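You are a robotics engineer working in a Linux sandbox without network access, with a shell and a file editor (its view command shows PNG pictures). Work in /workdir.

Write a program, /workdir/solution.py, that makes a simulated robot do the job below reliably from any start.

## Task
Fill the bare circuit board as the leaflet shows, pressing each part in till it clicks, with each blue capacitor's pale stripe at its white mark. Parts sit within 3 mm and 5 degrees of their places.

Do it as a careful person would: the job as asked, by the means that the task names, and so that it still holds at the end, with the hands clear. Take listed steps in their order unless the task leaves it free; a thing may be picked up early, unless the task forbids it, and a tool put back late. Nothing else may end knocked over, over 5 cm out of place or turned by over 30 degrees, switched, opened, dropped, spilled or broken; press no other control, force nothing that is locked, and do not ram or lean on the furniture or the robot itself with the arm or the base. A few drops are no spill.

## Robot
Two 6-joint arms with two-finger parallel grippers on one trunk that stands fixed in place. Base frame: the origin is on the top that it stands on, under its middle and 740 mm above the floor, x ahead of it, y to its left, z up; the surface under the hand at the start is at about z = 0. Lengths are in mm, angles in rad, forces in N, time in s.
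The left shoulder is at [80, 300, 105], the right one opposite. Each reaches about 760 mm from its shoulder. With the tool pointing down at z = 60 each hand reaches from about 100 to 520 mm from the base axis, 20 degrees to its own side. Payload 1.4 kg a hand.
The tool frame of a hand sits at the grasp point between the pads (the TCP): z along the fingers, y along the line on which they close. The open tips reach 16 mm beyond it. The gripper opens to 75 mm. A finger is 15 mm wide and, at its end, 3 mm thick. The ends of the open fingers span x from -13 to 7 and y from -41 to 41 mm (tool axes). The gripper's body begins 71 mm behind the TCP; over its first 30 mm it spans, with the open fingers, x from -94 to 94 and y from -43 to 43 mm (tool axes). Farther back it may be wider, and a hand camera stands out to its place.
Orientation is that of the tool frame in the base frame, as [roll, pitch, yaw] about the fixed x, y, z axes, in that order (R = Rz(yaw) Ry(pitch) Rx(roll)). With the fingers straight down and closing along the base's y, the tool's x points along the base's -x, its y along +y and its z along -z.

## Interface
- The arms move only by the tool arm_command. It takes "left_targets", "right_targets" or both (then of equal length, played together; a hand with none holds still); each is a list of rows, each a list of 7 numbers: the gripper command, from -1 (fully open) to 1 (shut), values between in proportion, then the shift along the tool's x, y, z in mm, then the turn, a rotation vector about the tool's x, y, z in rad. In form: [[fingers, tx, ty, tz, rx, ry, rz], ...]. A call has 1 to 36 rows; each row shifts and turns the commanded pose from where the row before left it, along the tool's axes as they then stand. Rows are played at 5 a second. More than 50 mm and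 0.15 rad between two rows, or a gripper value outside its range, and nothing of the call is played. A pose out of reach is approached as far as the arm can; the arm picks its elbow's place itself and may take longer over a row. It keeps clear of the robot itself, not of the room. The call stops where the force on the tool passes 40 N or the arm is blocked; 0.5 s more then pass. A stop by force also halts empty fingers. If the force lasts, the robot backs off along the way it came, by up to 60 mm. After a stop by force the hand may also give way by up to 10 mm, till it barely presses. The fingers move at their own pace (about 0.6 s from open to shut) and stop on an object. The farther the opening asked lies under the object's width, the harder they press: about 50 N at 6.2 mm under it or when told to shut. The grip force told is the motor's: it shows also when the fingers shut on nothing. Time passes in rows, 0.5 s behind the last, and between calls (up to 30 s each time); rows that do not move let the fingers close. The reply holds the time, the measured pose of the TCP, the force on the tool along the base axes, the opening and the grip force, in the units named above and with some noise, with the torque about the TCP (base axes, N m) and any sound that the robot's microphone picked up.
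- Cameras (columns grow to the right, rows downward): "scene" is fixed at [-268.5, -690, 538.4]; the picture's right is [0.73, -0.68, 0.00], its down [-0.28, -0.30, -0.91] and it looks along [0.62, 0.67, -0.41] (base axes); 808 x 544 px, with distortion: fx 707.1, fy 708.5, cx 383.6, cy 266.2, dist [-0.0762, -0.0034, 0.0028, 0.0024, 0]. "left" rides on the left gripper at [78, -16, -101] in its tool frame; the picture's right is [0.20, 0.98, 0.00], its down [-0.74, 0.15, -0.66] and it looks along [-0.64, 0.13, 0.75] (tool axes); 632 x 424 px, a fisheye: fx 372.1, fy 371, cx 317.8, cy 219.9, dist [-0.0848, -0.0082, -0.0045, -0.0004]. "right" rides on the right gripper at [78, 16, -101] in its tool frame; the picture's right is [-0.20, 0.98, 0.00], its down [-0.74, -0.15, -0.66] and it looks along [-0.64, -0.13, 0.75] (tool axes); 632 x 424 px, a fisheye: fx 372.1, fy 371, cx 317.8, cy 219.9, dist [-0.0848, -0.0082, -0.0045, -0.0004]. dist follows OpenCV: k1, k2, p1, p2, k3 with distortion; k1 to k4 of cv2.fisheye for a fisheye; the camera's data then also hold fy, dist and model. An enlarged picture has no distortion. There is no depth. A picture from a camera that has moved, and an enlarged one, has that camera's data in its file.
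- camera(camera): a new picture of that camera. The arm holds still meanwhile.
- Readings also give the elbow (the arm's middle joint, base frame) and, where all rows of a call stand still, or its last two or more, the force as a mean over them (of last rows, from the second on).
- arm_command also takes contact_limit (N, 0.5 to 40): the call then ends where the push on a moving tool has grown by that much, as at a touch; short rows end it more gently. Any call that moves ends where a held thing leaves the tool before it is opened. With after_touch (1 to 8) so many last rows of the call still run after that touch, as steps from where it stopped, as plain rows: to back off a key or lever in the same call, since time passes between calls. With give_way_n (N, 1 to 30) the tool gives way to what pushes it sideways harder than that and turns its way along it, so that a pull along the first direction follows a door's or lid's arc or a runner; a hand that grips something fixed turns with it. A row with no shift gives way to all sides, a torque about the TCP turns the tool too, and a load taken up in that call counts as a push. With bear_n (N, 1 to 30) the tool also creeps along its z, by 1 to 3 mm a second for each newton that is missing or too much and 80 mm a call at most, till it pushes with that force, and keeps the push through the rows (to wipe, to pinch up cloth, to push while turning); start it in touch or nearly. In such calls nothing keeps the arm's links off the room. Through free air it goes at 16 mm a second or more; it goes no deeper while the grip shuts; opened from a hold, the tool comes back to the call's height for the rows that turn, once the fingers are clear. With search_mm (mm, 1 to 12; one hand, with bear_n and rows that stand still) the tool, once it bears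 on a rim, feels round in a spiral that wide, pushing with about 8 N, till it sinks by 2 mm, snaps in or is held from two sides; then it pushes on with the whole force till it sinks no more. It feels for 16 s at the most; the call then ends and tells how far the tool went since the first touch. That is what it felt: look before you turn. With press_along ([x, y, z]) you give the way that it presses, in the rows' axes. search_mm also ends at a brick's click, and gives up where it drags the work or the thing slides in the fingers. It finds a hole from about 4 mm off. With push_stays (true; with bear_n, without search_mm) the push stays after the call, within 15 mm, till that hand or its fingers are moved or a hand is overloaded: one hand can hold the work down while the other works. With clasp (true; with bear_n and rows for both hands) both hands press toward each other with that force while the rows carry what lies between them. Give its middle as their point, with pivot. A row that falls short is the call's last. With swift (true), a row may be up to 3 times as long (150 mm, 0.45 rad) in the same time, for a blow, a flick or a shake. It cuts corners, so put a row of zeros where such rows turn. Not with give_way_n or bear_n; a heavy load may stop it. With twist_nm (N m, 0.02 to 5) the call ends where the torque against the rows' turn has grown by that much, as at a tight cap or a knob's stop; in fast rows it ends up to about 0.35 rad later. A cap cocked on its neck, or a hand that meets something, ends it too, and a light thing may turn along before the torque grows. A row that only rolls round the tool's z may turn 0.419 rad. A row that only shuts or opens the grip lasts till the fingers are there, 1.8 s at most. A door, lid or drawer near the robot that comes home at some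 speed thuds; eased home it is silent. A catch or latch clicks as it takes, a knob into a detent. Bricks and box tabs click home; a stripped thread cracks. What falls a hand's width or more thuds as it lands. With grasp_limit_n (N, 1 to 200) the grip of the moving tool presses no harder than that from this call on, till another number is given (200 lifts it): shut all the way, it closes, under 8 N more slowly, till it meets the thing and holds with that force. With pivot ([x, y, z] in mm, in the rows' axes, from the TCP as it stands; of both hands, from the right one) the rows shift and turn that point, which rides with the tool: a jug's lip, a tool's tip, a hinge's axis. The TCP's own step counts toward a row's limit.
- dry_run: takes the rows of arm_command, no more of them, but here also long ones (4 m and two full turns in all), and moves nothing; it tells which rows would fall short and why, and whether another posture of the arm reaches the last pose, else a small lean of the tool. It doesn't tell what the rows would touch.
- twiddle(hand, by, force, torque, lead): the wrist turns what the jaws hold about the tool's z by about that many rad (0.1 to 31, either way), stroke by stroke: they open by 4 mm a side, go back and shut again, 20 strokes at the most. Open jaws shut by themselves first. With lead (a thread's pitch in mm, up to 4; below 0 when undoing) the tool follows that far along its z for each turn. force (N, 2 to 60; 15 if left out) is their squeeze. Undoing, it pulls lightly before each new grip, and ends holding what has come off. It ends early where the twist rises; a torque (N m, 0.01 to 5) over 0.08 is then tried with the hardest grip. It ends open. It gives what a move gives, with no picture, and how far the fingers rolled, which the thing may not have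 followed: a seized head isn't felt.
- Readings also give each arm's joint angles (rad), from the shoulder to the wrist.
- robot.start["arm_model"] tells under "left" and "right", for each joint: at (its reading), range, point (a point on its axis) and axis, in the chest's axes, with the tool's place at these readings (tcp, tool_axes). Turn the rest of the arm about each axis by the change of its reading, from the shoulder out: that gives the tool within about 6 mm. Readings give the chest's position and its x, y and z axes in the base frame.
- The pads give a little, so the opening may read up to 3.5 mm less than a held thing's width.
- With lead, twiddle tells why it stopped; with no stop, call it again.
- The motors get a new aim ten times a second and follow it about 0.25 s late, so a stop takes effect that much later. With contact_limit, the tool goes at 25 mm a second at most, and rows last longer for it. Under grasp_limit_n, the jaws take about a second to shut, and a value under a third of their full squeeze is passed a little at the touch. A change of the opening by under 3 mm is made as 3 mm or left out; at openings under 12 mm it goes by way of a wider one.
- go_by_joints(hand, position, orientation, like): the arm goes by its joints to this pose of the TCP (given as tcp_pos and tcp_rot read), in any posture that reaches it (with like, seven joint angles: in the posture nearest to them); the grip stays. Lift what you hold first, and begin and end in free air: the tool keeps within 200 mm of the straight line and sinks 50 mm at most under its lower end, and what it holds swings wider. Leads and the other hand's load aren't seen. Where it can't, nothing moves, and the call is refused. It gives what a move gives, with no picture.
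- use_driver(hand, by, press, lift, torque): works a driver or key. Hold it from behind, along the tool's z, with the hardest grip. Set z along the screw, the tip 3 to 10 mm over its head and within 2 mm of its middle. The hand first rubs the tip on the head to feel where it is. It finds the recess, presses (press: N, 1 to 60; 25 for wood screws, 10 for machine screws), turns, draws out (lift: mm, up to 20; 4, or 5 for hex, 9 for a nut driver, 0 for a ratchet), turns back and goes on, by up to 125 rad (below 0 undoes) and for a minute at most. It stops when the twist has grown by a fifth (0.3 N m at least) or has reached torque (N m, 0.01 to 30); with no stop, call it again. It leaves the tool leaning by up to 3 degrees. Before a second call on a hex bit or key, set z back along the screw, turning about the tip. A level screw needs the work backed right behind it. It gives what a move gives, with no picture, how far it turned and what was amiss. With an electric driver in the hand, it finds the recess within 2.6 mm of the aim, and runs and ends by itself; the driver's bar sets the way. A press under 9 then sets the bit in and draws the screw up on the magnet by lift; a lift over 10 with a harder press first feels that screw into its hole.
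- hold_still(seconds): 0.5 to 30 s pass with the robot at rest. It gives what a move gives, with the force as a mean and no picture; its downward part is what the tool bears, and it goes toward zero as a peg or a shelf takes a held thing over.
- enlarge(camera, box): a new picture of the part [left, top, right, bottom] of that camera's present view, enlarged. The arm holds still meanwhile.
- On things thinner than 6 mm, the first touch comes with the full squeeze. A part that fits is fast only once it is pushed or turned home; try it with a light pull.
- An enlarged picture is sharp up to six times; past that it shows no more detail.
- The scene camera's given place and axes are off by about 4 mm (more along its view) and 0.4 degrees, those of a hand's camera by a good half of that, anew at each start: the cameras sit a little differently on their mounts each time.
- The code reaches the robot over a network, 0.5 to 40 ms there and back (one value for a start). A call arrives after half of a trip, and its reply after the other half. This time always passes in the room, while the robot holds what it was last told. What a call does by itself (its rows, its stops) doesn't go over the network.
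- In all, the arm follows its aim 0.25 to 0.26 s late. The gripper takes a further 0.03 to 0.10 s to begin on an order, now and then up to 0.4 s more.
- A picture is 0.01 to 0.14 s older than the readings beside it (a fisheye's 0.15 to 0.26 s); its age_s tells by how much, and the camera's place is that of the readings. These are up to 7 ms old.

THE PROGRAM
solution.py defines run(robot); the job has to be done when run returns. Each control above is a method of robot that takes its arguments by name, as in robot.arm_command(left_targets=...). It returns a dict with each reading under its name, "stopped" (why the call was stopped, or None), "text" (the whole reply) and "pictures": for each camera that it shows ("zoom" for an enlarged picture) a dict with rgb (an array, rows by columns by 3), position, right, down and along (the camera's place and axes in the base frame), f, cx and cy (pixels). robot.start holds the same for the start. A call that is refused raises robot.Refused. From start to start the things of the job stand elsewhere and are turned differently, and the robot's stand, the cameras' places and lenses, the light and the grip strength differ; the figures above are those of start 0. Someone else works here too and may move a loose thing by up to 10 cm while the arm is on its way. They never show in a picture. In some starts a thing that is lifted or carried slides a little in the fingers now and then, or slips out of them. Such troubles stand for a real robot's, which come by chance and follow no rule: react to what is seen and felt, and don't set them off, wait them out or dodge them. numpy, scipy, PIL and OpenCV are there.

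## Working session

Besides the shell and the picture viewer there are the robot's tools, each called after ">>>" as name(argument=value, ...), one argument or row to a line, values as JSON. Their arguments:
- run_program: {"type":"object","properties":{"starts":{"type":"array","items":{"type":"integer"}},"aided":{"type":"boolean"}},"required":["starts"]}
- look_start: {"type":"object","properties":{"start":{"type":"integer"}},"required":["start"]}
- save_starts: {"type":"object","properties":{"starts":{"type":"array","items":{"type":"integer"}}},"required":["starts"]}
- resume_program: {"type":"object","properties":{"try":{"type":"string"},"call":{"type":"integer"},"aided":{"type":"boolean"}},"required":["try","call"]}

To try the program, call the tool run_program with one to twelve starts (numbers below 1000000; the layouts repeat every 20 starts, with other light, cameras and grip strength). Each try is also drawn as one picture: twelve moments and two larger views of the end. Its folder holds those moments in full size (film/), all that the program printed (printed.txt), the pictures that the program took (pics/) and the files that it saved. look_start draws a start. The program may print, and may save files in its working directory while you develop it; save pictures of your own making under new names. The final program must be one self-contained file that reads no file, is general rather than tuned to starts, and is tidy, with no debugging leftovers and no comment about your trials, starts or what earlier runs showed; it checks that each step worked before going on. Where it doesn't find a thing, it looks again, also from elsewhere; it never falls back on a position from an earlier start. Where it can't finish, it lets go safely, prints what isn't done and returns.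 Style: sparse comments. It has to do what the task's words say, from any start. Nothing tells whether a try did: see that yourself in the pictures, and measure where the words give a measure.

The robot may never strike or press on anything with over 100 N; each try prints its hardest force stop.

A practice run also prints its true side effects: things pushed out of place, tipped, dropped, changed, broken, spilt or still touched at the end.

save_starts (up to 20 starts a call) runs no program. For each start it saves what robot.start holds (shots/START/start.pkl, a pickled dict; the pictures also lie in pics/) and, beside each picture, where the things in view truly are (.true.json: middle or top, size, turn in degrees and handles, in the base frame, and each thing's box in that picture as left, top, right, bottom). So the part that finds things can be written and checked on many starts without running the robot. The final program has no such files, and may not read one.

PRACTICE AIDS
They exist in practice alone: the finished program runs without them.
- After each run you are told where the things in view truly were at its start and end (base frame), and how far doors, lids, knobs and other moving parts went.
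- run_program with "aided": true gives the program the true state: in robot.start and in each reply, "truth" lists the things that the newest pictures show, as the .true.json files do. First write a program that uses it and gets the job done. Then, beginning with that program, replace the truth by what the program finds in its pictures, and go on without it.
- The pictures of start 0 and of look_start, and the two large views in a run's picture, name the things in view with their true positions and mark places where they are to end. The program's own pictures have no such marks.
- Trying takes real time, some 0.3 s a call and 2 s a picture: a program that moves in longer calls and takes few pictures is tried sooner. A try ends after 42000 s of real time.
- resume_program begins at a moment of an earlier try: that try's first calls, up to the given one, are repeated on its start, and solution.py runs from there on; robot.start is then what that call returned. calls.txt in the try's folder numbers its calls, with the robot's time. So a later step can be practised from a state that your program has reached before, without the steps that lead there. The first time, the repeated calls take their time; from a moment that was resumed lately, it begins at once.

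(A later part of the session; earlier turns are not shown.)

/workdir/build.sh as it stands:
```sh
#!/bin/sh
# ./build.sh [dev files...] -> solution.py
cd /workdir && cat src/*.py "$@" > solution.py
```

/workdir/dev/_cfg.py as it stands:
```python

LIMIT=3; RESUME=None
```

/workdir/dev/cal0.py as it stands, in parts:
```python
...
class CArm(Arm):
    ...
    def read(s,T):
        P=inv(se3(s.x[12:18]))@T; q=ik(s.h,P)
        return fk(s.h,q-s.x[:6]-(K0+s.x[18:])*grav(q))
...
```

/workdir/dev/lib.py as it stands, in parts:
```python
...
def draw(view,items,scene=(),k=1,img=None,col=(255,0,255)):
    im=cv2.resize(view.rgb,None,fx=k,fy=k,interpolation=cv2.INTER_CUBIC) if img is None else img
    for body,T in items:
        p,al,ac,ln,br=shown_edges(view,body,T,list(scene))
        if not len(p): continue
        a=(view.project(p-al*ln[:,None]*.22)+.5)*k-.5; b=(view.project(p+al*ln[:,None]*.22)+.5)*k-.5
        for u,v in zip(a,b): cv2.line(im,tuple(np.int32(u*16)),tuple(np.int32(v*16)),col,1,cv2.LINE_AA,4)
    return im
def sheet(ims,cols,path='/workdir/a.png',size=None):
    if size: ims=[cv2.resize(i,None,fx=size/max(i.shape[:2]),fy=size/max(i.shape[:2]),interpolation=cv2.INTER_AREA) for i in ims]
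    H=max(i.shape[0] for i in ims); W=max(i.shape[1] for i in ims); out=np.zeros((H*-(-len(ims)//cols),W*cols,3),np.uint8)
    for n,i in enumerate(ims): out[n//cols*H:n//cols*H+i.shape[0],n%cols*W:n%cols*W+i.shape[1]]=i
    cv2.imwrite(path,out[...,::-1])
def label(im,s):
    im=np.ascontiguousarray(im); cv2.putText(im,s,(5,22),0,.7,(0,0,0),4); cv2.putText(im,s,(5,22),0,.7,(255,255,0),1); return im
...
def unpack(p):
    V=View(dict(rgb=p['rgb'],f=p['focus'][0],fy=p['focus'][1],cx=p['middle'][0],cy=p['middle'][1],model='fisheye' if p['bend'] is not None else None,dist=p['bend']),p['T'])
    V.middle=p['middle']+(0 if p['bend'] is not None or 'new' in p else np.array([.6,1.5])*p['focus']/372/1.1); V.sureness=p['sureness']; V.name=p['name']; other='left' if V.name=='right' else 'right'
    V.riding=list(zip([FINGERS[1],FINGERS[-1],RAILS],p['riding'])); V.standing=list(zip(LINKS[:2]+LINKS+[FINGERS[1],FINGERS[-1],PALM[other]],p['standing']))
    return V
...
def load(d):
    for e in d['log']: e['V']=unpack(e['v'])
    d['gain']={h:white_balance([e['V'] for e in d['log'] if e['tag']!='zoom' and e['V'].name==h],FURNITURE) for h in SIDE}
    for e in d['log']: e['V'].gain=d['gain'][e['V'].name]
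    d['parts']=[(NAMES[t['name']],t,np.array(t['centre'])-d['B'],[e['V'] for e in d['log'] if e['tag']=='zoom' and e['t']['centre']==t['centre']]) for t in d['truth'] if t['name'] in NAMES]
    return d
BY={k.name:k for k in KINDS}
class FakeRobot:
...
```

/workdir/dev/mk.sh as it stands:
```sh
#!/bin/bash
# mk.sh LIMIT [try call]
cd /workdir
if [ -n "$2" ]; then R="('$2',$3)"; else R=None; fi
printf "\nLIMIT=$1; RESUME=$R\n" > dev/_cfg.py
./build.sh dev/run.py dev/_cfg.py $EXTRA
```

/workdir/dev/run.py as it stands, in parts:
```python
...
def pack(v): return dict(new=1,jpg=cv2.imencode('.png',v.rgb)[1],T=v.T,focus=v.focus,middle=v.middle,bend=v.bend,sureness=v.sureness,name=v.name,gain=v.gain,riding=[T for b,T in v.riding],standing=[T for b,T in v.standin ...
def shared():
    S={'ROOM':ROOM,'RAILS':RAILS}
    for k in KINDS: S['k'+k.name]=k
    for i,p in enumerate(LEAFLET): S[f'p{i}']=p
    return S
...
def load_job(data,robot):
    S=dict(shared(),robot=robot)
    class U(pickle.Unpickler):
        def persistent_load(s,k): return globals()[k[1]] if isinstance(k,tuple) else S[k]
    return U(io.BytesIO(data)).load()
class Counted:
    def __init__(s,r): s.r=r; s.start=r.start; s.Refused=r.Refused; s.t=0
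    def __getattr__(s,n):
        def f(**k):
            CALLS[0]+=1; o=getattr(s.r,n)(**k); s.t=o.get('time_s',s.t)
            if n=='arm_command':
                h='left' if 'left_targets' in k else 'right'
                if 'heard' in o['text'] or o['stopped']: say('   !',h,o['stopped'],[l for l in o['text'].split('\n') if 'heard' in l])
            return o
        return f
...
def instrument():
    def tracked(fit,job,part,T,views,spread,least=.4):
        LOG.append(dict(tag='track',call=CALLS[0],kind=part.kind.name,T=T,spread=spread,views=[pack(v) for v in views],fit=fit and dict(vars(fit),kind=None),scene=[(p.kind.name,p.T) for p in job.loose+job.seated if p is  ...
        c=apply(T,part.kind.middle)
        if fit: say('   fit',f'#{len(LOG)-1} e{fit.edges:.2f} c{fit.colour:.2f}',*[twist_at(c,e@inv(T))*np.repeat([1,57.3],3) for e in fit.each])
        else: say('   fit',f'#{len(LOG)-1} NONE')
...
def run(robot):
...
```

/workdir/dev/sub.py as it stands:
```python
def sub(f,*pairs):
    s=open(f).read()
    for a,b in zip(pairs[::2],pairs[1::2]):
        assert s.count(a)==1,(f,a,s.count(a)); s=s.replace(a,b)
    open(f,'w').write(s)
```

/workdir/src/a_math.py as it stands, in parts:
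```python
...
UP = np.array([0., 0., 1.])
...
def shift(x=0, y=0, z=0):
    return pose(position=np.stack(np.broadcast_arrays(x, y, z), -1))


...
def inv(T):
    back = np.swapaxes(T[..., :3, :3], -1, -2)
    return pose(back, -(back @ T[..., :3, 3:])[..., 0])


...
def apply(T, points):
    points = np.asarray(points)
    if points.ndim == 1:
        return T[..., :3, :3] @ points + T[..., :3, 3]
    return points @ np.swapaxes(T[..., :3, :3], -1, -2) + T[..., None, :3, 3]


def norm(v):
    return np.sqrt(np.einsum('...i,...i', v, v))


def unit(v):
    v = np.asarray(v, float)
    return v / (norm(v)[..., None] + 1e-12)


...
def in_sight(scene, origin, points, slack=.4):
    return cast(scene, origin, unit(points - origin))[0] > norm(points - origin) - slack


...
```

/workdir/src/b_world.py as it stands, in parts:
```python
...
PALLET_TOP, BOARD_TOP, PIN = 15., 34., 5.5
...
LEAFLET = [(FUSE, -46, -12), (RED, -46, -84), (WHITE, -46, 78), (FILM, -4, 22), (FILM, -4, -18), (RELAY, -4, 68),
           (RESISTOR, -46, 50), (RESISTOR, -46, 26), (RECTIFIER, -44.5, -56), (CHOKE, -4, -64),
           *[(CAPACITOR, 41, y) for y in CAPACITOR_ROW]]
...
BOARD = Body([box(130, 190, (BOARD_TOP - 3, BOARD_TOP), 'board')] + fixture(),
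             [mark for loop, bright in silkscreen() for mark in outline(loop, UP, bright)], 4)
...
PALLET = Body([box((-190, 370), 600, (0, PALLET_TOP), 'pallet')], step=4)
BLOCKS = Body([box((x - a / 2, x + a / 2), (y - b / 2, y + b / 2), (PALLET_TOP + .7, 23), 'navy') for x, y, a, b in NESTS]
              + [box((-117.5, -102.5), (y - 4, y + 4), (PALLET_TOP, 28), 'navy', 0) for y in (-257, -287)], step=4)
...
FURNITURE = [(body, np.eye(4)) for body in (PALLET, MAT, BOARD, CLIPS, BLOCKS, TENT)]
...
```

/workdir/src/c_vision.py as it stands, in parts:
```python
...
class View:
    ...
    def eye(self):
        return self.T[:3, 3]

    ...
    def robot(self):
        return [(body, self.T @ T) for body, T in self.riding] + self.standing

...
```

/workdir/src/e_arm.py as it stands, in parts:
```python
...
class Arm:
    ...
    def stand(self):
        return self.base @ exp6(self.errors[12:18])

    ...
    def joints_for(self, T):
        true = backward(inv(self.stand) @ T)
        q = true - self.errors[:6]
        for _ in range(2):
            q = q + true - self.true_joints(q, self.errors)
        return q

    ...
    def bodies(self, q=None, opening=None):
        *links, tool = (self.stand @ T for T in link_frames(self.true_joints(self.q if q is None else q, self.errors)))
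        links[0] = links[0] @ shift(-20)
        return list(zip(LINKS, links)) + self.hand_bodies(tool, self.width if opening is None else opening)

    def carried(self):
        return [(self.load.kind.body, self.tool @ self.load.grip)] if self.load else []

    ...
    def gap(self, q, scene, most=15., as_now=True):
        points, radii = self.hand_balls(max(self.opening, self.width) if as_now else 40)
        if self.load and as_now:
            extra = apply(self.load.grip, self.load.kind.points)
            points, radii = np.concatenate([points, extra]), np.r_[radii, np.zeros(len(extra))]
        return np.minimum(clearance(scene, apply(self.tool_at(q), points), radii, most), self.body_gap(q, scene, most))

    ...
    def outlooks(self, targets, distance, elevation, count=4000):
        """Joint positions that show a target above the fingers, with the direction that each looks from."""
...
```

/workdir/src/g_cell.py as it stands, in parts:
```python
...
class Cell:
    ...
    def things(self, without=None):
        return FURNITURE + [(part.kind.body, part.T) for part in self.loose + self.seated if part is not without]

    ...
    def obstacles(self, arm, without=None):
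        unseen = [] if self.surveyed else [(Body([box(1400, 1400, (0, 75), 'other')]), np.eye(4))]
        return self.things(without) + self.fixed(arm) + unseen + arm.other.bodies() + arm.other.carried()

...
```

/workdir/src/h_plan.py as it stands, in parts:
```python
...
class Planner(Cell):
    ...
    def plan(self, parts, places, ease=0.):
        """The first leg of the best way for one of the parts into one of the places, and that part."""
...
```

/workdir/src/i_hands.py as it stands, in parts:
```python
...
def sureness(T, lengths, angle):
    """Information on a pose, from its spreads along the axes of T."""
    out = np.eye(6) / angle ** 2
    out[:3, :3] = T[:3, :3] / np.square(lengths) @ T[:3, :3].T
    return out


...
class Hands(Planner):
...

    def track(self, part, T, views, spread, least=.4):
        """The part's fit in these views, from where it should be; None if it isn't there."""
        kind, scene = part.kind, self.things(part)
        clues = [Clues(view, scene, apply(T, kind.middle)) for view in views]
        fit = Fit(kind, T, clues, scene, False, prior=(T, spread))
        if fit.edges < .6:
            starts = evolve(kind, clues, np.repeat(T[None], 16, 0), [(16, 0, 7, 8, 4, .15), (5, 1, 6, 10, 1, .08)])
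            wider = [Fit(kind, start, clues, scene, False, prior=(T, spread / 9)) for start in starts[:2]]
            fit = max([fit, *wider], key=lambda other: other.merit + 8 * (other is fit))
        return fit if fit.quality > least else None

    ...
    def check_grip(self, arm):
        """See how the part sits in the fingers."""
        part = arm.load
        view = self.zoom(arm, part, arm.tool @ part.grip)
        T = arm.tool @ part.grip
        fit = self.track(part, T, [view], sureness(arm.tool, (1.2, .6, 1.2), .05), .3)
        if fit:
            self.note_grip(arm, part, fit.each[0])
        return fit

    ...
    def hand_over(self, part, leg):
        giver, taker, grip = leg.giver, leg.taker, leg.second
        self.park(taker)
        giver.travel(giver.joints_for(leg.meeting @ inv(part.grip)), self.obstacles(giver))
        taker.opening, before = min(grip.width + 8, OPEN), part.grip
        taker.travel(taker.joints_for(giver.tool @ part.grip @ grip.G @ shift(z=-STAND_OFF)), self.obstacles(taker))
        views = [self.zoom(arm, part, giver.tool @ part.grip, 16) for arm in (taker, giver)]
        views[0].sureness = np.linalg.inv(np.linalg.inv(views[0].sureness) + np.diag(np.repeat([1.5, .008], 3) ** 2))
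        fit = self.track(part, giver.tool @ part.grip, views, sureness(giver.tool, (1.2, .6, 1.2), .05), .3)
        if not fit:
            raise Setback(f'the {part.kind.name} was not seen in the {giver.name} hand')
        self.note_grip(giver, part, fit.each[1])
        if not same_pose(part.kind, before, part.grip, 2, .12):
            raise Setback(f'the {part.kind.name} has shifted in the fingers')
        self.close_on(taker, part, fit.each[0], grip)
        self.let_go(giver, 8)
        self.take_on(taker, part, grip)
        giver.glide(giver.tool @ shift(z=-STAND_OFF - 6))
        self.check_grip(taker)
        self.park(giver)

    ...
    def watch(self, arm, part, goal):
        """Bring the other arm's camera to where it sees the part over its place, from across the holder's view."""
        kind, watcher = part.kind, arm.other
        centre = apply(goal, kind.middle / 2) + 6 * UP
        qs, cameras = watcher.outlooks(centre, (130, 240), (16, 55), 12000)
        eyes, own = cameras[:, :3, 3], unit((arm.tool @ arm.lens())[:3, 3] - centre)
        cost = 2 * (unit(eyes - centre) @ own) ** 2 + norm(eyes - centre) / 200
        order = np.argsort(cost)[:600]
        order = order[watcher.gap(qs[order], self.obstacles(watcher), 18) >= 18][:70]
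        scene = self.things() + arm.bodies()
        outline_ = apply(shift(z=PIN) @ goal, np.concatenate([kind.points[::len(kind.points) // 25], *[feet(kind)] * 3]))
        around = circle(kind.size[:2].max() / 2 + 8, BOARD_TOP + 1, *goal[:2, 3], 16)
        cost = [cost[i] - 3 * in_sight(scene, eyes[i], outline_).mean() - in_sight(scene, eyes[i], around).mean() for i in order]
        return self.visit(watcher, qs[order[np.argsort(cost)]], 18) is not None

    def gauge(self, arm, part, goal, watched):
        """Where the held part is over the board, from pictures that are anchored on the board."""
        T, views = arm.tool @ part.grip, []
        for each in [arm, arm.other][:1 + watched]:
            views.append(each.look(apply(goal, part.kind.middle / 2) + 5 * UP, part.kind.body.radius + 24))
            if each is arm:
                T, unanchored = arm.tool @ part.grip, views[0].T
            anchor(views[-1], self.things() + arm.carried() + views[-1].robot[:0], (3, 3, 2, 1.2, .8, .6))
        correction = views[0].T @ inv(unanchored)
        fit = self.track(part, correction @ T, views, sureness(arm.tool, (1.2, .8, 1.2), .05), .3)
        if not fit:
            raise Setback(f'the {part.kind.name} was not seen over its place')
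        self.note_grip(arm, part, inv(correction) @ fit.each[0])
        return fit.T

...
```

```bash
cd /workdir && grep -v inspect runs/021_start0/trace.txt; cat > dev/v.py <<'EOF'
# v.py run idx... : draw logged fits
exec(open('/workdir/dev/lib.py').read())
def unp(p): return unpack(dict(p,rgb=cv2.imdecode(p['jpg'],1)))
def getlog(r): return pickle.load(open(glob.glob(f'/workdir/runs/{r}*')[0]+'/log.pkl','rb'))
def views_of(e):
    V=[unp(p) for p in e['views']]
    for v,p in zip(V,e['views']): v.gain=p['gain']
    return V
def scene_of(e): return FURNITURE+[(BY[k].body,T) for k,T in e['scene']]
if __name__=='__main__':
    L=getlog(sys.argv[1]); ims=[]
    for n in sys.argv[2:]:
        e=L[int(n)]; f=e['fit']
        for k,v in enumerate(views_of(e)):
            sc=scene_of(e); im=draw(v,[(BOARD,np.eye(4)),(PALLET,np.eye(4)),(BLOCKS,np.eye(4))],sc,col=(255,255,0))
            if e['tag']=='track': im=draw(v,[(BY[e['kind']].body,f['each'][k] if f else e['T'])],sc,img=im,col=(255,0,255) if f else (255,0,0))
            elif f: im=draw(v,[(BY[f['kind']].body,f['each'][k])],sc,img=im)
            ims.append(label(im,f"#{n} {v.name}"))
    sheet(ims,min(len(ims),3 if len(ims)!=4 else 2),size=632 if len(ims)<7 else 480)
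EOF
```

```text
203 plan fuse 0 r 1.8 1s
203  pick t=496
205    fit #20 e0.53 c0.61 [ 0.5  0.   0.3 -0.7  5.4 -0. ]
211    settle 2.1->0.9 in 5
214    settle 1.1->0.3 in 2
215    width right 0.0 9.2
217    fit #21 e0.57 c0.02 [ 0.  -0.4 -0.5  0.6  0.1 -0.2]
217 plan fuse 0.7 r 1.2 1s
217  insert t=516
221    fit #22 NONE
221 SETBACK the fuse was not seen over its place
221  recover t=527
222 plan fuse 0.7 r 1.2 1s
222  insert t=530
226    fit #23 NONE
226 SETBACK the fuse was not seen over its place
226  recover t=538
227 plan fuse 0.7 r 1.2 1s
227  insert t=540
233    fit #24 NONE
233 SETBACK the fuse was not seen over its place
233  recover t=554
234 plan fuse 0.7 r 1.2 1s
234  insert t=556
234 SETBACK the left arm has no free way
234  recover t=556
```

```bash
cd /workdir && python dev/v.py 021 20 21 22 24
```

```text
(no output)
```

View /workdir/a.png

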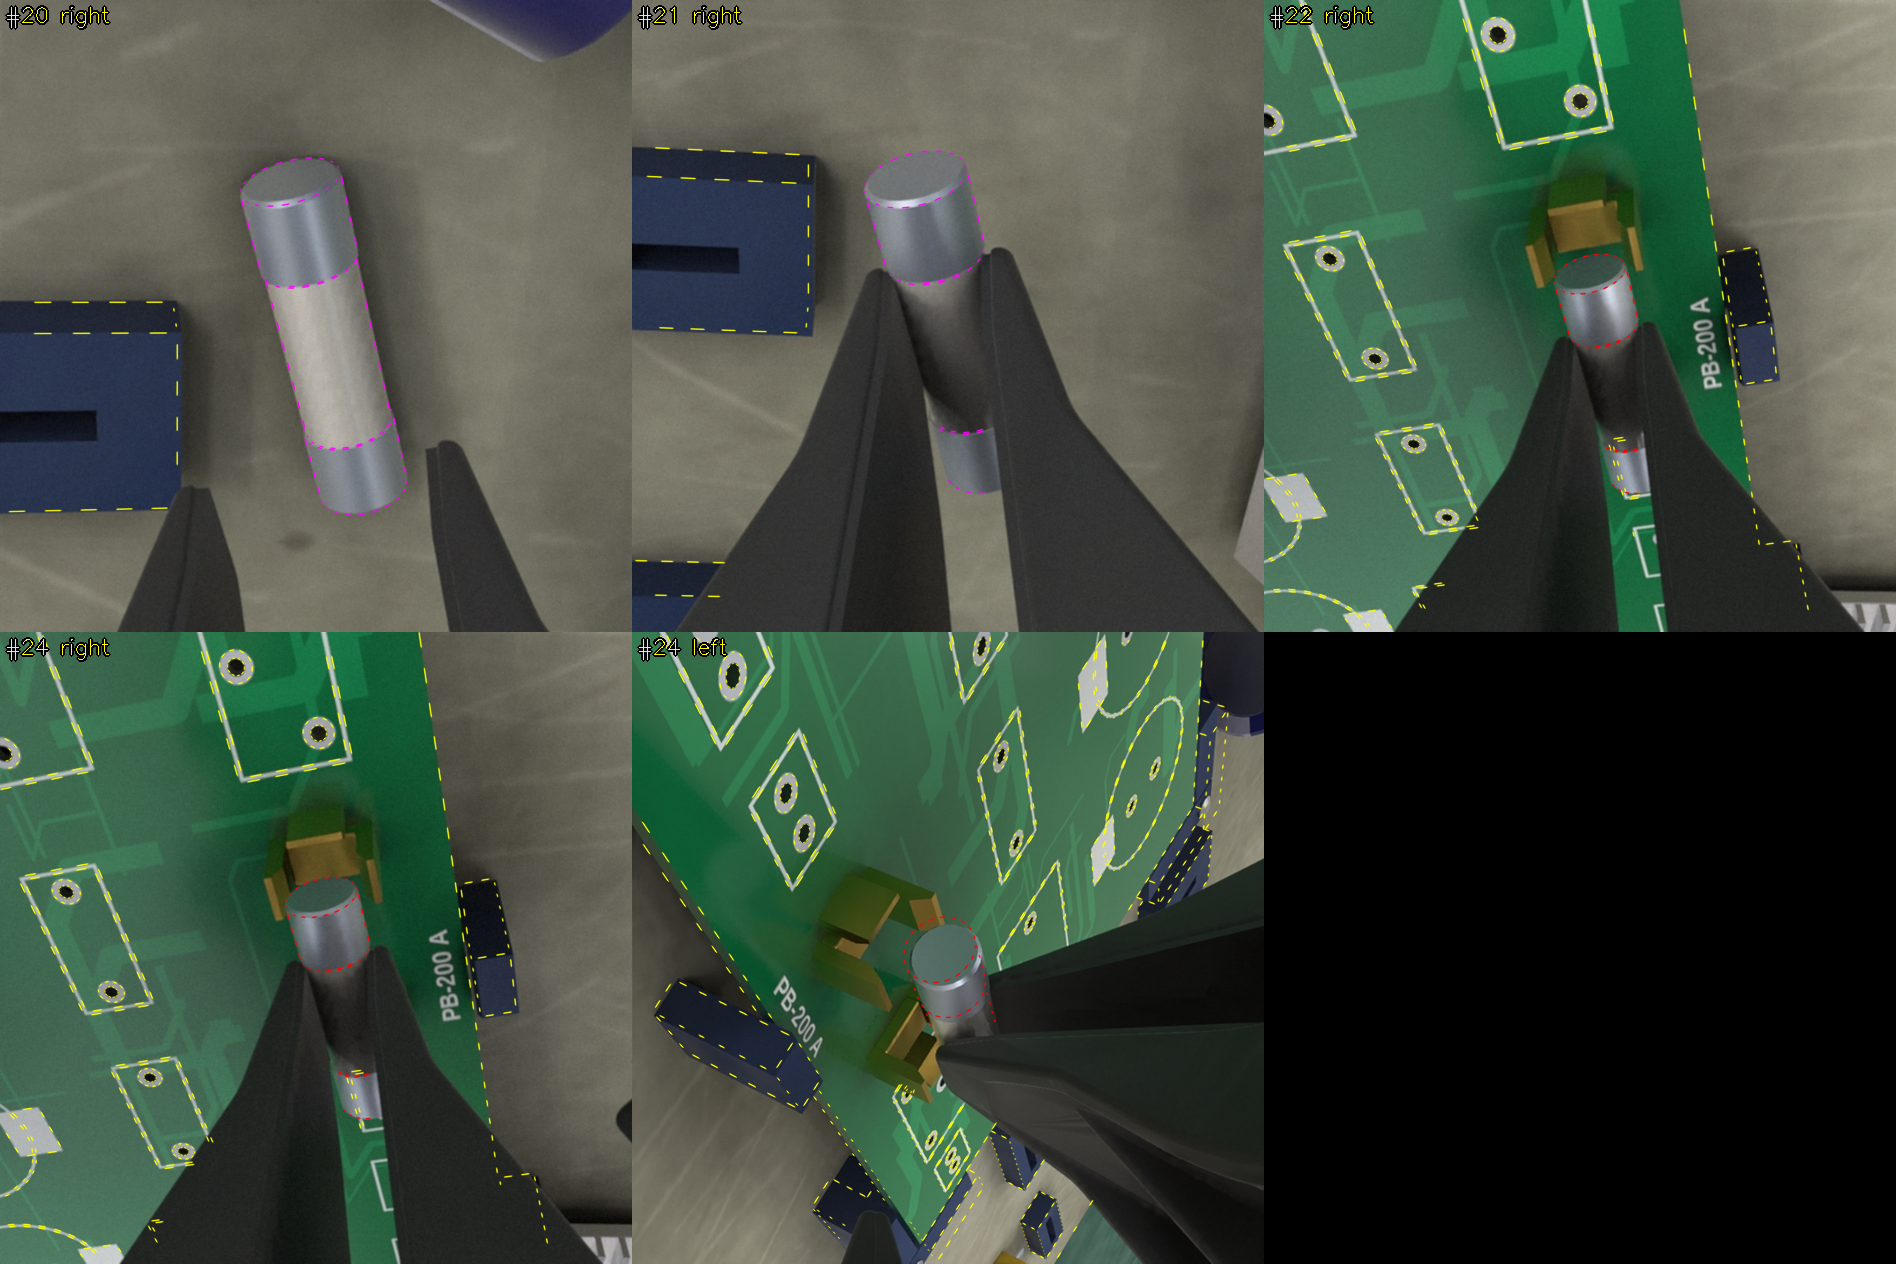

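```bash
cd /workdir && cat >> dev/lib.py <<'EOF'
def checkpoint(run,call=None):
    src=open('/workdir/dev/run.py').read(); exec(src[src.index('def shared'):src.index('class Counted')],globals()); import io as _io; globals()['io']=_io
    CK=pickle.load(open(glob.glob(f'/workdir/runs/{run}*')[0]+'/ck.pkl','rb'))
    return list(CK) if call is None else load_job(CK[call],FakeRobot(0))
EOF
cat > dev/t.py <<'EOF'
exec(open('/workdir/dev/lib.py').read())
print(checkpoint('021')); j=checkpoint('021',217); arm=j.arms[1]; part=arm.load
leg,_=j.plan([part],[LEAFLET[0]],.7); goal=leg.goal
arm.q=arm.aim=arm.joints_for(shift(z=PIN+9)@goal@inv(part.grip)); print(arm.tool,arm.stand[:3,3],arm.other.stand[:3,3])
w=arm.other; centre=apply(goal,part.kind.middle/2)+6*UP
t=time.time(); qs,cams=w.outlooks(centre,(130,260),(16,60),12000); print(len(qs),time.time()-t)
g=w.gap(qs,j.obstacles(w),18); print(time.time()-t)
d=cams[:,:3,3]-centre; az=np.degrees(np.arctan2(d[:,1],d[:,0])); el=np.degrees(np.arcsin(d[:,2]/norm(d)))
H=lambda m:np.histogram2d(el[m],az[m],[np.arange(15,61,9),np.arange(-180,181,30)])[0].astype(int)
print(H(g>-999)); print(H(g>=18)); print(H((g>=18)&(norm(d)<190))); print(H(g>=10))
EOF
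python dev/t.py
```

```text
[203, 217, 222, 227, 234]
[[  0.    -1.     0.   -46.09]
 [ -1.    -0.     0.01 -15.51]
 [ -0.01  -0.    -1.    69.43]
 [  0.     0.     0.     1.  ]] [-274.57 -232.52   99.37] [-300.82  368.73  105.54]
2596 0.013639688491821289
0.3058047294616699
[[ 25   2   0   0   0   0   0  10  76 117 108  79]
 [ 40   1   0   0   0   0   4  22  81 157 128 102]
 [ 47   6   0   0   0   0   6  25  97 158 158 121]
 [ 46   8   0   0   0   0   1  21  75 167 140 109]
 [ 42  10   1   0   0   0   7  21  67 103 122  86]]
[[1 0 0 0 0 0 0 0 1 7 4 3]
 [0 0 0 0 0 0 0 0 0 7 6 4]
 [0 0 0 0 0 0 0 0 1 5 2 2]
 [0 0 0 0 0 0 0 0 0 2 0 0]
 [0 0 0 0 0 0 0 0 0 0 0 0]]
[[0 0 0 0 0 0 0 0 0 1 0 0]
 [0 0 0 0 0 0 0 0 0 1 0 0]
 [0 0 0 0 0 0 0 0 0 1 0 0]
 [0 0 0 0 0 0 0 0 0 0 0 0]
 [0 0 0 0 0 0 0 0 0 0 0 0]]
[[ 4  0  0  0  0  0  0  0  2 17 17 12]
 [ 2  0  0  0  0  0  0  0  0 17 18  9]
 [ 0  0  0  0  0  0  0  0  4 17  4  5]
 [ 0  0  0  0  0  0  0  1  1  8  2  0]
 [ 0  0  0  0  0  0  1  1  0  0  2  0]]
```

```bash
cd /workdir && cat > dev/t.py <<'EOF'
exec(open('/workdir/dev/lib.py').read())
j=checkpoint('021',217); arm=j.arms[1]; part=arm.load
leg,_=j.plan([part],[LEAFLET[0]],.7); goal=leg.goal
arm.q=arm.aim=arm.joints_for(shift(z=PIN+9)@goal@inv(part.grip))
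w=arm.other; centre=apply(goal,part.kind.middle/2)+6*UP
t=time.time(); qs,cams=w.outlooks(centre,(150,360),(14,59),24000); print(len(qs),time.time()-t)
g=w.gap(qs,j.obstacles(w),18); print(time.time()-t)
d=cams[:,:3,3]-centre; az=np.degrees(np.arctan2(d[:,1],d[:,0])); el=np.degrees(np.arcsin(d[:,2]/norm(d)))
H=lambda m:np.histogram2d(el[m],az[m],[np.arange(15,61,9),np.arange(-180,181,30)])[0].astype(int)
print(H(g>=18)); print(np.histogram(norm(d)[g>=18],np.arange(150,361,30))[0])
sc=j.things()+arm.bodies(); pts=apply(shift(z=PIN)@goal,part.kind.points[::6])
vis=np.array([in_sight(sc,c[:3,3],pts).mean() if gg>=18 else 0 for c,gg in zip(cams,g)]); print(time.time()-t,H(vis>.4))
EOF
python dev/t.py
```

```text
4306 0.03119945526123047
0.4713284969329834
[[  1   0   0   0   0   0   0   1  17 103  61  11]
 [  1   0   0   0   0   0   0   0  17  88  66   8]
 [  0   0   0   0   0   0   0   2   6  75  48  12]
 [  0   0   0   0   0   0   0   1  11  43  20   9]
 [  0   0   0   0   0   0   2   1   2  18   6   8]]
[  1  13  28  53 119 216 236]
1.0686018466949463 [[  1   0   0   0   0   0   0   1  17 103  61  11]
 [  1   0   0   0   0   0   0   0  17  88  66   8]
 [  0   0   0   0   0   0   0   2   4  57  45  12]
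 [  0   0   0   0   0   0   0   0   0   0  10   9]
 [  0   0   0   0   0   0   0   0   0   0   0   4]]
```

```bash
cd /workdir && python - <<'EOF'
exec(open('dev/sub.py').read())
sub('src/i_hands.py','''        qs, cameras = watcher.outlooks(centre, (130, 240), (16, 55), 12000)
''','''        qs, cameras = watcher.outlooks(centre, (170, 350), (14, 55), 24000)
''','''        cost = 2 * (unit(eyes - centre) @ own) ** 2 + norm(eyes - centre) / 200
        order = np.argsort(cost)[:600]
        order = order[watcher.gap(qs[order], self.obstacles(watcher), 18) >= 18][:70]
''','''        cost = 2.5 * (unit(eyes - centre) @ own) ** 2 + norm(eyes - centre) / 400
        order = np.argsort(cost)[:4000]
        order = order[watcher.gap(qs[order], self.obstacles(watcher), 18) >= 18][:400:3]
''',
"def track(self, part, T, views, spread, least=.4):","def track(self, part, T, views, spread, held=False):",
"        return fit if fit.quality > least else None","        return fit if (fit.edges > .3 if held else fit.quality > .4) else None",
"sureness(arm.tool, (1.2, .6, 1.2), .05), .3)","sureness(arm.tool, (1.2, .6, 1.2), .05), True)",
"sureness(giver.tool, (1.2, .6, 1.2), .05), .3)","sureness(giver.tool, (1.2, .6, 1.2), .05), True)",
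"sureness(arm.tool, (1.2, .8, 1.2), .05), .3)","sureness(arm.tool, (1.2, .8, 1.2), .05), True)",
"self.things() + arm.carried() + views[-1].robot[:0]","self.things() + arm.carried()")
sub('dev/run.py',"views,spread,least=.4):","views,spread,held=False):")
EOF
dev/mk.sh 3 021_start0 217
```

```text
(no output)
```

>>> resume_program(
  try="021_start0",
  call=217,
)

```text
start 0: the program ran to its end; ended at 812 s after 176 calls; force stops 0; side effects: cb header0 is still touched; picture: runs/022_start0/film.png
truly, at the start (base frame, mm): cartridge fuse middle [470.0, -222.0, 20.0], turned 106.0 degrees; white header middle [179.0, 164.0, 20.0], turned -83.0 degrees; red header middle [153.0, -103.0, 9.0], turned -90.0 degrees; film capacitor middle [316.0, 172.0, 21.0], turned 111.0 degrees; film capacitor middle [314.0, -300.0, 21.0], turned -101.0 degrees; power relay middle [214.0, 109.0, 29.0], turned 132.0 degrees; cement resistor middle [211.0, -85.0, 20.0], turned 135.0 degrees; cement resistor middle [140.0, 126.0, 5.0], turned 166.0 degrees; finned rectifier middle [263.0, 37.0, 23.0], turned -13.0 degrees; ring choke middle [462.0, -33.0, 25.0], turned -112.0 degrees; electrolytic capacitor middle [408.0, 144.0, 31.0], turned 47.0 degrees; electrolytic capacitor middle [474.0, 65.0, 31.0], turned 9.0 degrees; electrolytic capacitor middle [472.0, -164.0, 31.0], turned -116.0 degrees; electrolytic capacitor middle [465.0, -339.0, 31.0], turned -137.0 degrees; bare board middle [353.0, -70.0, 38.0], turned -90.0 degrees; board kit pallet middle [443.0, -70.0, 20.0], turned -90.0 degrees
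truly, at the end (base frame, mm): cartridge fuse middle [307.0, -82.0, 42.0], turned -90.0 degrees; white header middle [311.0, 15.0, 58.0], turned 90.0 degrees; red header middle [307.0, -154.0, 37.0], turned -90.0 degrees; film capacitor middle [316.0, 172.0, 21.0], turned 111.0 degrees; film capacitor middle [314.0, -300.0, 21.0], turned -101.0 degrees; power relay middle [214.0, 109.0, 29.0], turned 132.0 degrees; cement resistor middle [211.0, -85.0, 20.0], turned 135.0 degrees; cement resistor middle [138.0, 126.0, 5.0], turned 165.0 degrees; finned rectifier middle [263.0, 37.0, 23.0], turned -13.0 degrees; ring choke middle [462.0, -33.0, 25.0], turned -112.0 degrees; electrolytic capacitor middle [408.0, 144.0, 31.0], turned 47.0 degrees; electrolytic capacitor middle [474.0, 65.0, 31.0], turned 9.0 degrees; electrolytic capacitor middle [472.0, -164.0, 31.0], turned -116.0 degrees; electrolytic capacitor middle [465.0, -339.0, 31.0], turned -137.0 degrees; bare board middle [353.0, -70.0, 38.0], turned -90.0 degrees; board kit pallet middle [443.0, -70.0, 20.0], turned -90.0 degrees
the left arm has no free way
the left hand did not get hold of the white header
the left hand did not get hold of the white header
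the white header is not where it was
the white header did not click
2 seated 393 calls 24 s cpu
```

```bash
cd /workdir && cat runs/022_start0/trace.txt
```

```text
217 plan fuse 0.7 r 1.2 1s
217  insert t=0
219 SETBACK the left arm has no free way
219  recover t=524
220 plan fuse 0.7 r 1.2 1s
220  insert t=528
226    fit #0 e0.52 c-0.23 [-0.4 -0.1  0.4  2.5 -4.8  1.4] [-0.4 -0.1  0.4  2.5 -4.8  1.4]
226   peck 0 [-1.7  2.3 14. ] [-0.7  2.4 12.6] [ 2.7 -0.   2. ]
229    fit #1 e0.49 c-0.13 [ 0.  -0.1 -0.1  0.1 -1.6 -0. ] [ 0.1 -0.1 -0.1  0.1 -1.6 -0. ]
229   peck 1 [-0.3 -0.1  7. ] [-0.1 -0.1  6.9] [0.1 0.  0.5]
232    ! right None ['heard: snap']
235    fit #2 e0.33 c-0.11 [-0.6 -0.2  1.8 -4.3  0.4 -0.1] [-0.6 -0.2  1.8 -4.3  0.4 -0.1]
235   peck True [-0.9 -0.5  2. ] [-0.5 -0.4  4.6] [-5.   1.3  0.6]
236    width right 15.2 15.1
238 plan red header 0 lr 5.2 3s
238  pick t=563
241    fit #3 e0.80 c0.62 [-0.1 -0.3  1.  -0.1 -0.1  0.2]
247    settle 1.8->0.9 in 5
253    settle 2.3->2.3 in 5
254    width left 0.0 11.0
256    fit #4 e0.73 c0.49 [ 0.3  0.   1.9  1.3  0.3 -0.7]
256 plan red header 0.7 lr 4.0 0s
256  hand_over t=591
260    fit #5 e0.83 c-0.07 [-0.3  0.1 -1.6 -0.8  0.2  0.8] [-0.2  0.5 -0.4 -0.6  0.3  0.7]
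266    settle 2.8->1.3 in 5
272    settle 3.7->2.0 in 5
273    width right 0.0 8.8
274    width left 20.0 20.0
276    fit #6 e0.72 c0.04 [ 1.7  0.2 -0.5 -0.2  0.2 -0.4]
277 plan red header 0.7 r 0.7 0s
277  insert t=624
284    fit #7 e0.66 c0.44 [ 1.2  0.1 -0.1  0.5  1.   0.1] [ 1.2  0.2 -0.1  0.5  1.   0.1]
284   peck 0 [ 2.2  2.7 11.3] [ 2.2  2.7 11.3] [0.5 1.  0.4]
287    fit #8 e0.66 c0.42 [-0.2 -0.   0.  -0.   2.1 -0.4] [-0.2  0.  -0.  -0.   2.1 -0.4]
287   peck 1 [-0.8  0.1  5. ] [-0.7  0.1  5. ] [ 0.2  2.  -0.5]
290    fit #9 e0.59 c0.48 [-0.1  0.   0.1  0.1  0.3 -0.2] [-0.1  0.1  0.1  0.1  0.3 -0.2]
290   peck 2 [0.1 0.2 3.2] [0.1 0.2 3.2] [-0.1  0.3  0.1]
293    ! right None ['heard: snap']
296    fit #10 e0.56 c0.43 [ 0.  -0.  -0.3  1.4  0.3  0.4] [ 0.  -0.  -0.3  1.4  0.3  0.4]
296   peck True [ 0.3  0.1 -0.5] [ 0.3  0.1 -0.4] [ 1.   1.3 -0.5]
297    width right 14.8 14.9
299 plan white header 0 lr 3.6 2s
299  pick t=672
302    fit #11 e0.40 c0.79 [ 3.3 -1.9  2.   1.5 -7.2 -5.8]
308    settle 2.8->1.1 in 5
313    settle 1.2->0.6 in 4
314    width left 0.0 23.8
315    width left 27.8 27.7
316 SETBACK the left hand did not get hold of the white header
316  recover t=701
316 plan white header 0 lr 3.6 2s
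316  pick t=701
318    fit #12 e0.33 c0.80 [ 1.7 -1.1 -0.2 -3.7 -5.7 -2.2]
322    settle 1.8->0.5 in 3
328    settle 6.4->6.4 in 5
329    width left 35.9 35.8
330 SETBACK the left hand did not get hold of the white header
330  recover t=718
330 plan white header 0 lr 3.6 2s
330  pick t=718
332    fit #13 e0.38 c0.75 [  3.   -1.7   2.7   2.8 -10.7  -8.6]
332 SETBACK the white header is not where it was
332  recover t=721
332 plan white header 0 lr 3.8 1s
332  pick t=721
334    fit #14 e0.86 c0.73 [-0.3 -1.   0.9 -0.1 -0.4 -0.2]
340    settle 29.3->0.8 in 5
346    settle 29.5->2.2 in 5
347    width left 0.0 18.9
349    fit #15 e0.72 c0.69 [ 1.2  0.1  1.4 -0.1 -0.4  0.1]
349 plan white header 0.7 lr 2.7 0s
349  hand_over t=748
353    fit #16 e0.84 c0.40 [-1.4  0.4 -0.1  0.1 -0.2  0.2] [-0.   0.   0.1  0.  -0.3  0.1]
359    settle 3.0->1.1 in 5
365    settle 6.3->2.4 in 5
366    width right 0.0 8.8
367    width left 27.7 27.7
369    fit #17 e0.74 c0.03 [ 1.   0.7 -0.4  0.3  0.6  0.7]
370 plan white header 0.7 r 0.0 0s
370  insert t=779
376    fit #18 e0.66 c0.11 [ 0.   0.4 -0.5  0.2 -0.2  0.2] [-0.   0.5 -0.5  0.2 -0.2  0.2]
376   peck 0 [0.1 3.3 9.8] [0.2 3.3 9.8] [0.2 0.3 0.7]
379    fit #19 e0.72 c0.11 [-0.1 -0.5  0.7 -0.1  0.3  0.1] [-2.2 -0.9  0.7 -0.1  0.4 -0.1]
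379   peck 1 [0.8 0.3 6.1] [0.8 0.3 6.1] [ 0.  -0.1  0. ]
382    fit #20 e0.70 c0.12 [-0.  -0.1  0.1 -0.  -0.1 -0.1] [-2.1 -0.4  0.  -0.  -0.  -0.3]
382   peck 2 [-1.7 -1.   6.2] [-1.7 -1.   6.2] [-0.  0.  0.]
385    fit #21 e0.70 c0.10 [ 0. -0.  0. -0. -0. -0.] [-2.  -0.3 -0.1  0.   0.1 -0.2]
385   peck 3 [ 0.2 -0.4  5.4] [ 0.1 -0.4  5.4] [-0.1  0.2 -0.1]
393    fit #22 e0.62 c0.13 [ 0.4 -0.   0.1  0.3 -0.1 -2. ] [ 0.4 -0.   0.2  0.3 -0.  -2. ]
393   peck False [ 4.3  7.5 20.9] [ 3.8  7.5 20.4] [ 2.3 -1.1 -2.3]
393 SETBACK the white header did not click
393  recover t=812
```

```bash
cd /workdir && python dev/v.py 022 1 2 11 14 18 21 && ls runs/022_start0 && sed -n '108,114p;168,178p' runs/022_start0/calls.txt
```

```text
calls.txt
ck.pkl
film
film.png
log.pkl
pics
printed.txt
solution.py
trace.txt
108 268.9 s enlarge
109 273.4 s arm_command
110 273.4 s enlarge
111 277.7 s arm_command
112 277.7 s enlarge
113 283.0 s arm_command
114 283.1 s enlarge
168 400.9 s arm_command
169 400.9 s enlarge
170 406.0 s arm_command
171 406.0 s enlarge
172 412.3 s arm_command
173 412.3 s enlarge
174 416.1 s arm_command
175 416.1 s enlarge
176 421.5 s arm_command
177 421.5 s enlarge
178 424.6 s arm_command
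```

View /workdir/a.png

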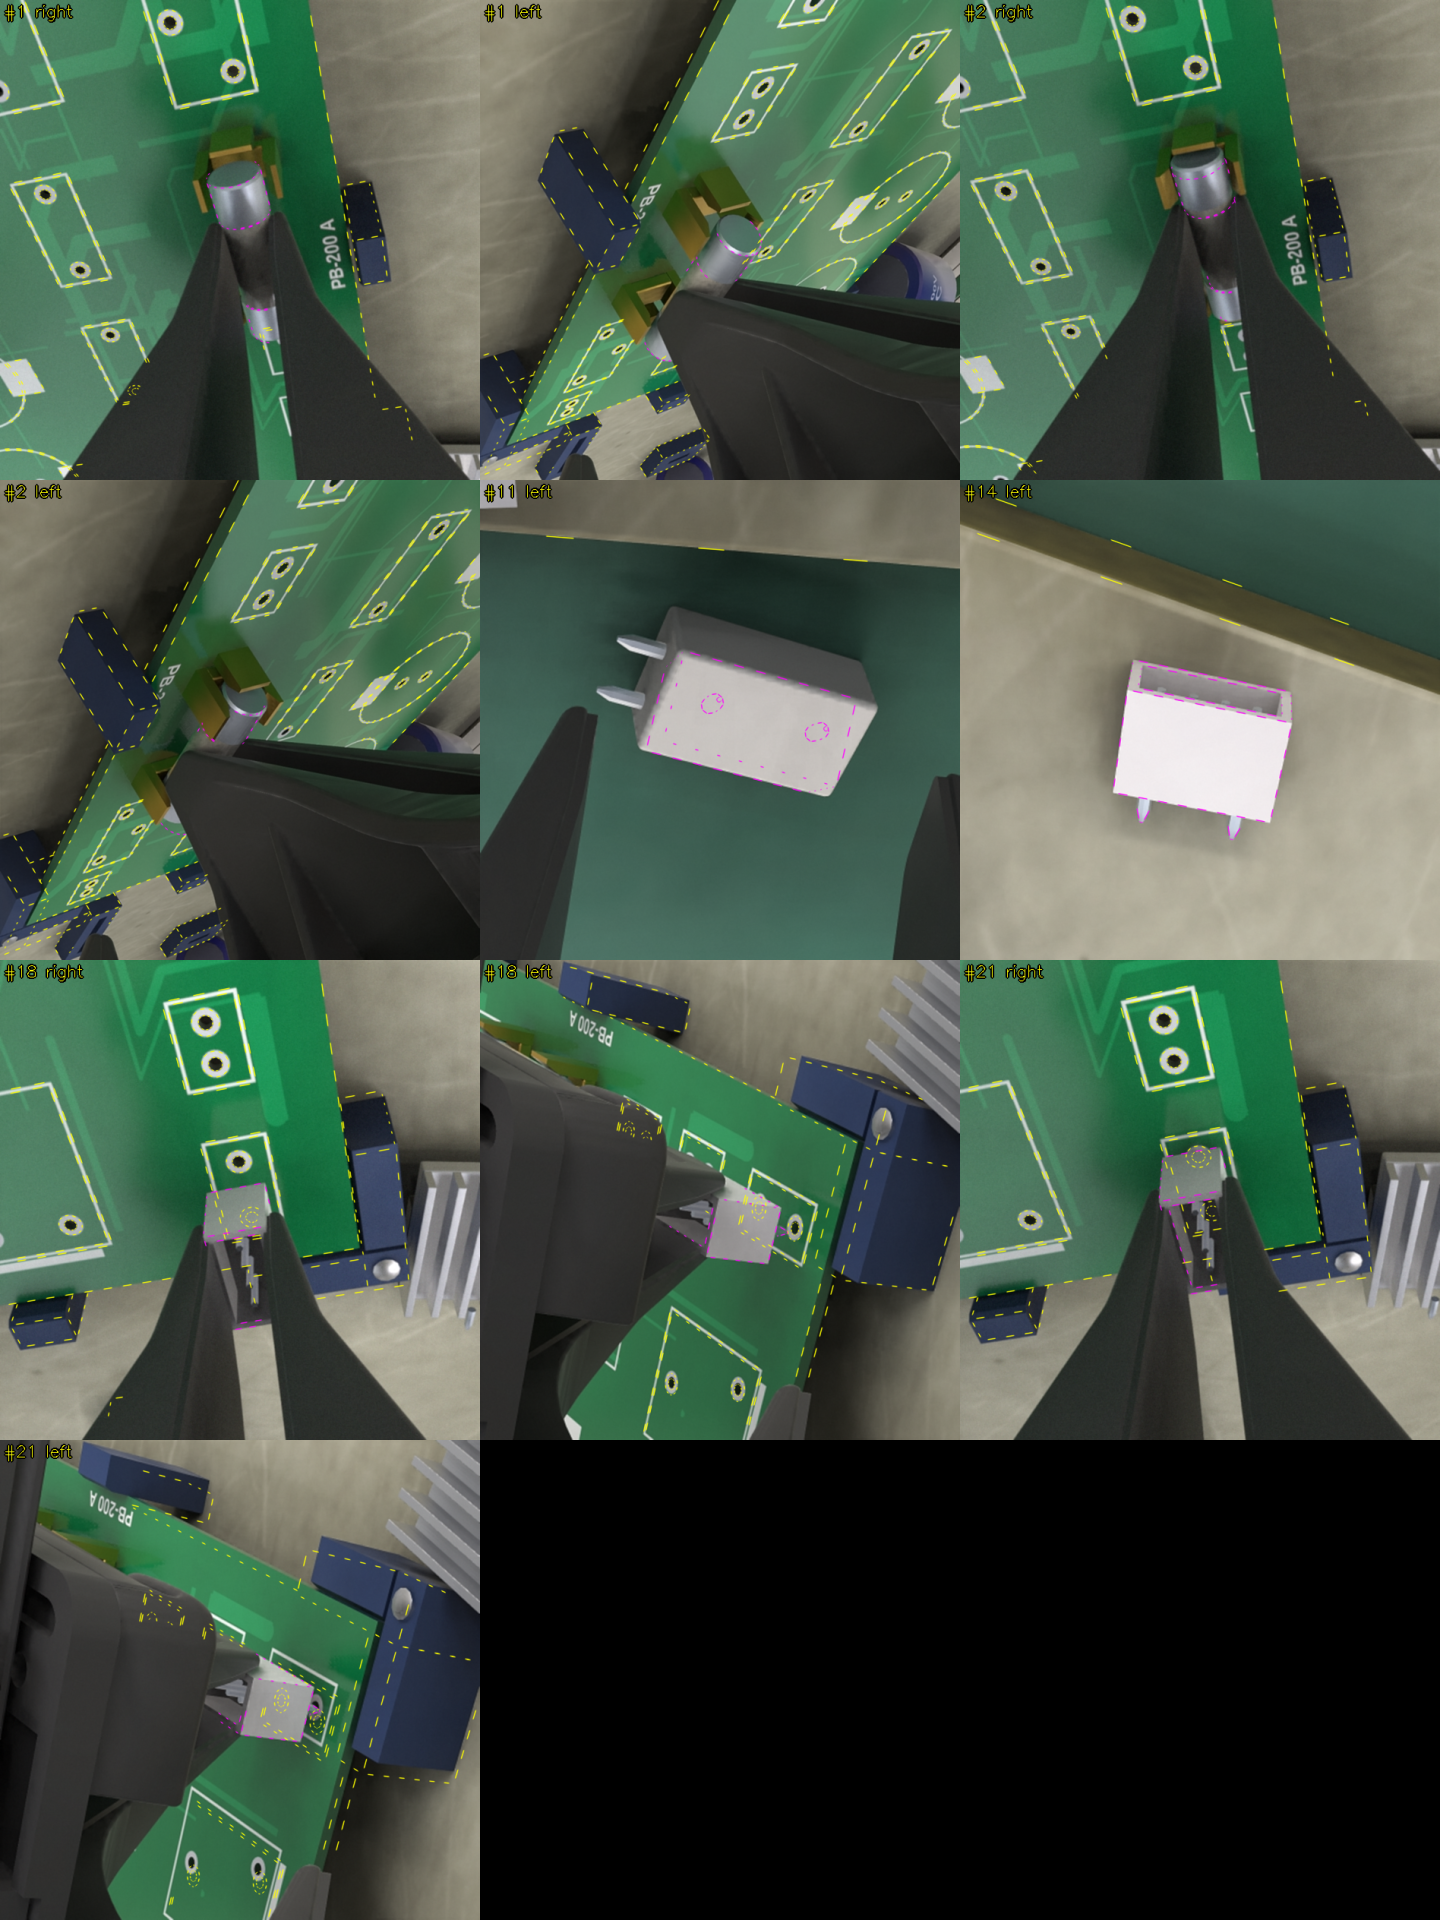

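```bash
cd /workdir && grep inspect runs/021_start0/trace.txt
```

```text
90  inspect #0 [120. -94.  31.] capacitor q0.87 lead185 n3
96  inspect #1 [ 114. -271.   31.] capacitor q0.89 lead191 n3
102  inspect #2 [ -42. -229.   24.] film capacitor q1.00 lead45 n3
108  inspect #3 [ 111. -139.   23.] relay q-0.10 lead5 n3
114  inspect #4 [ 120. -166.   23.] fuse q-0.05 leadinf n3
120  inspect #5 [ 84. -91.  23.] relay q-0.08 lead6 n3
126  inspect #6 [ 114. -142.   21.] fuse q0.74 leadinf n3
132  inspect #7 [ 84. -91.  21.] resistor q-0.08 lead4 n3
138  inspect #8 [120. 137.  31.] capacitor q0.94 lead182 n3
145  inspect #9 [ 54. 215.  31.] capacitor q0.90 lead231 n3
151  inspect #10 [-36. 245.  24.] film capacitor q0.96 lead75 n3
157  inspect #11 [-201.  -34.    6.] red header q1.11 lead115 n3
163  inspect #12 [108.  41.  26.] choke q0.60 lead374 n3
169  inspect #13 [-138.  176.   27.] relay q0.78 lead54 n3
175  inspect #14 [-90. 104.  27.] rectifier q0.99 lead116 n3
184  inspect #15 [-141.  -13.   21.] resistor q0.92 lead55 n4
187  inspect #16 [-216.  194.    6.] white header q0.55 lead9 n1
193  inspect #17 [-177.  233.   21.] white header q1.05 lead72 n3
199  inspect #18 [102. 143.  21.] white header q0.24 lead10 n3
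203  inspect #19 [ 60. 233.  21.] white header q-0.26 lead20 n1
```

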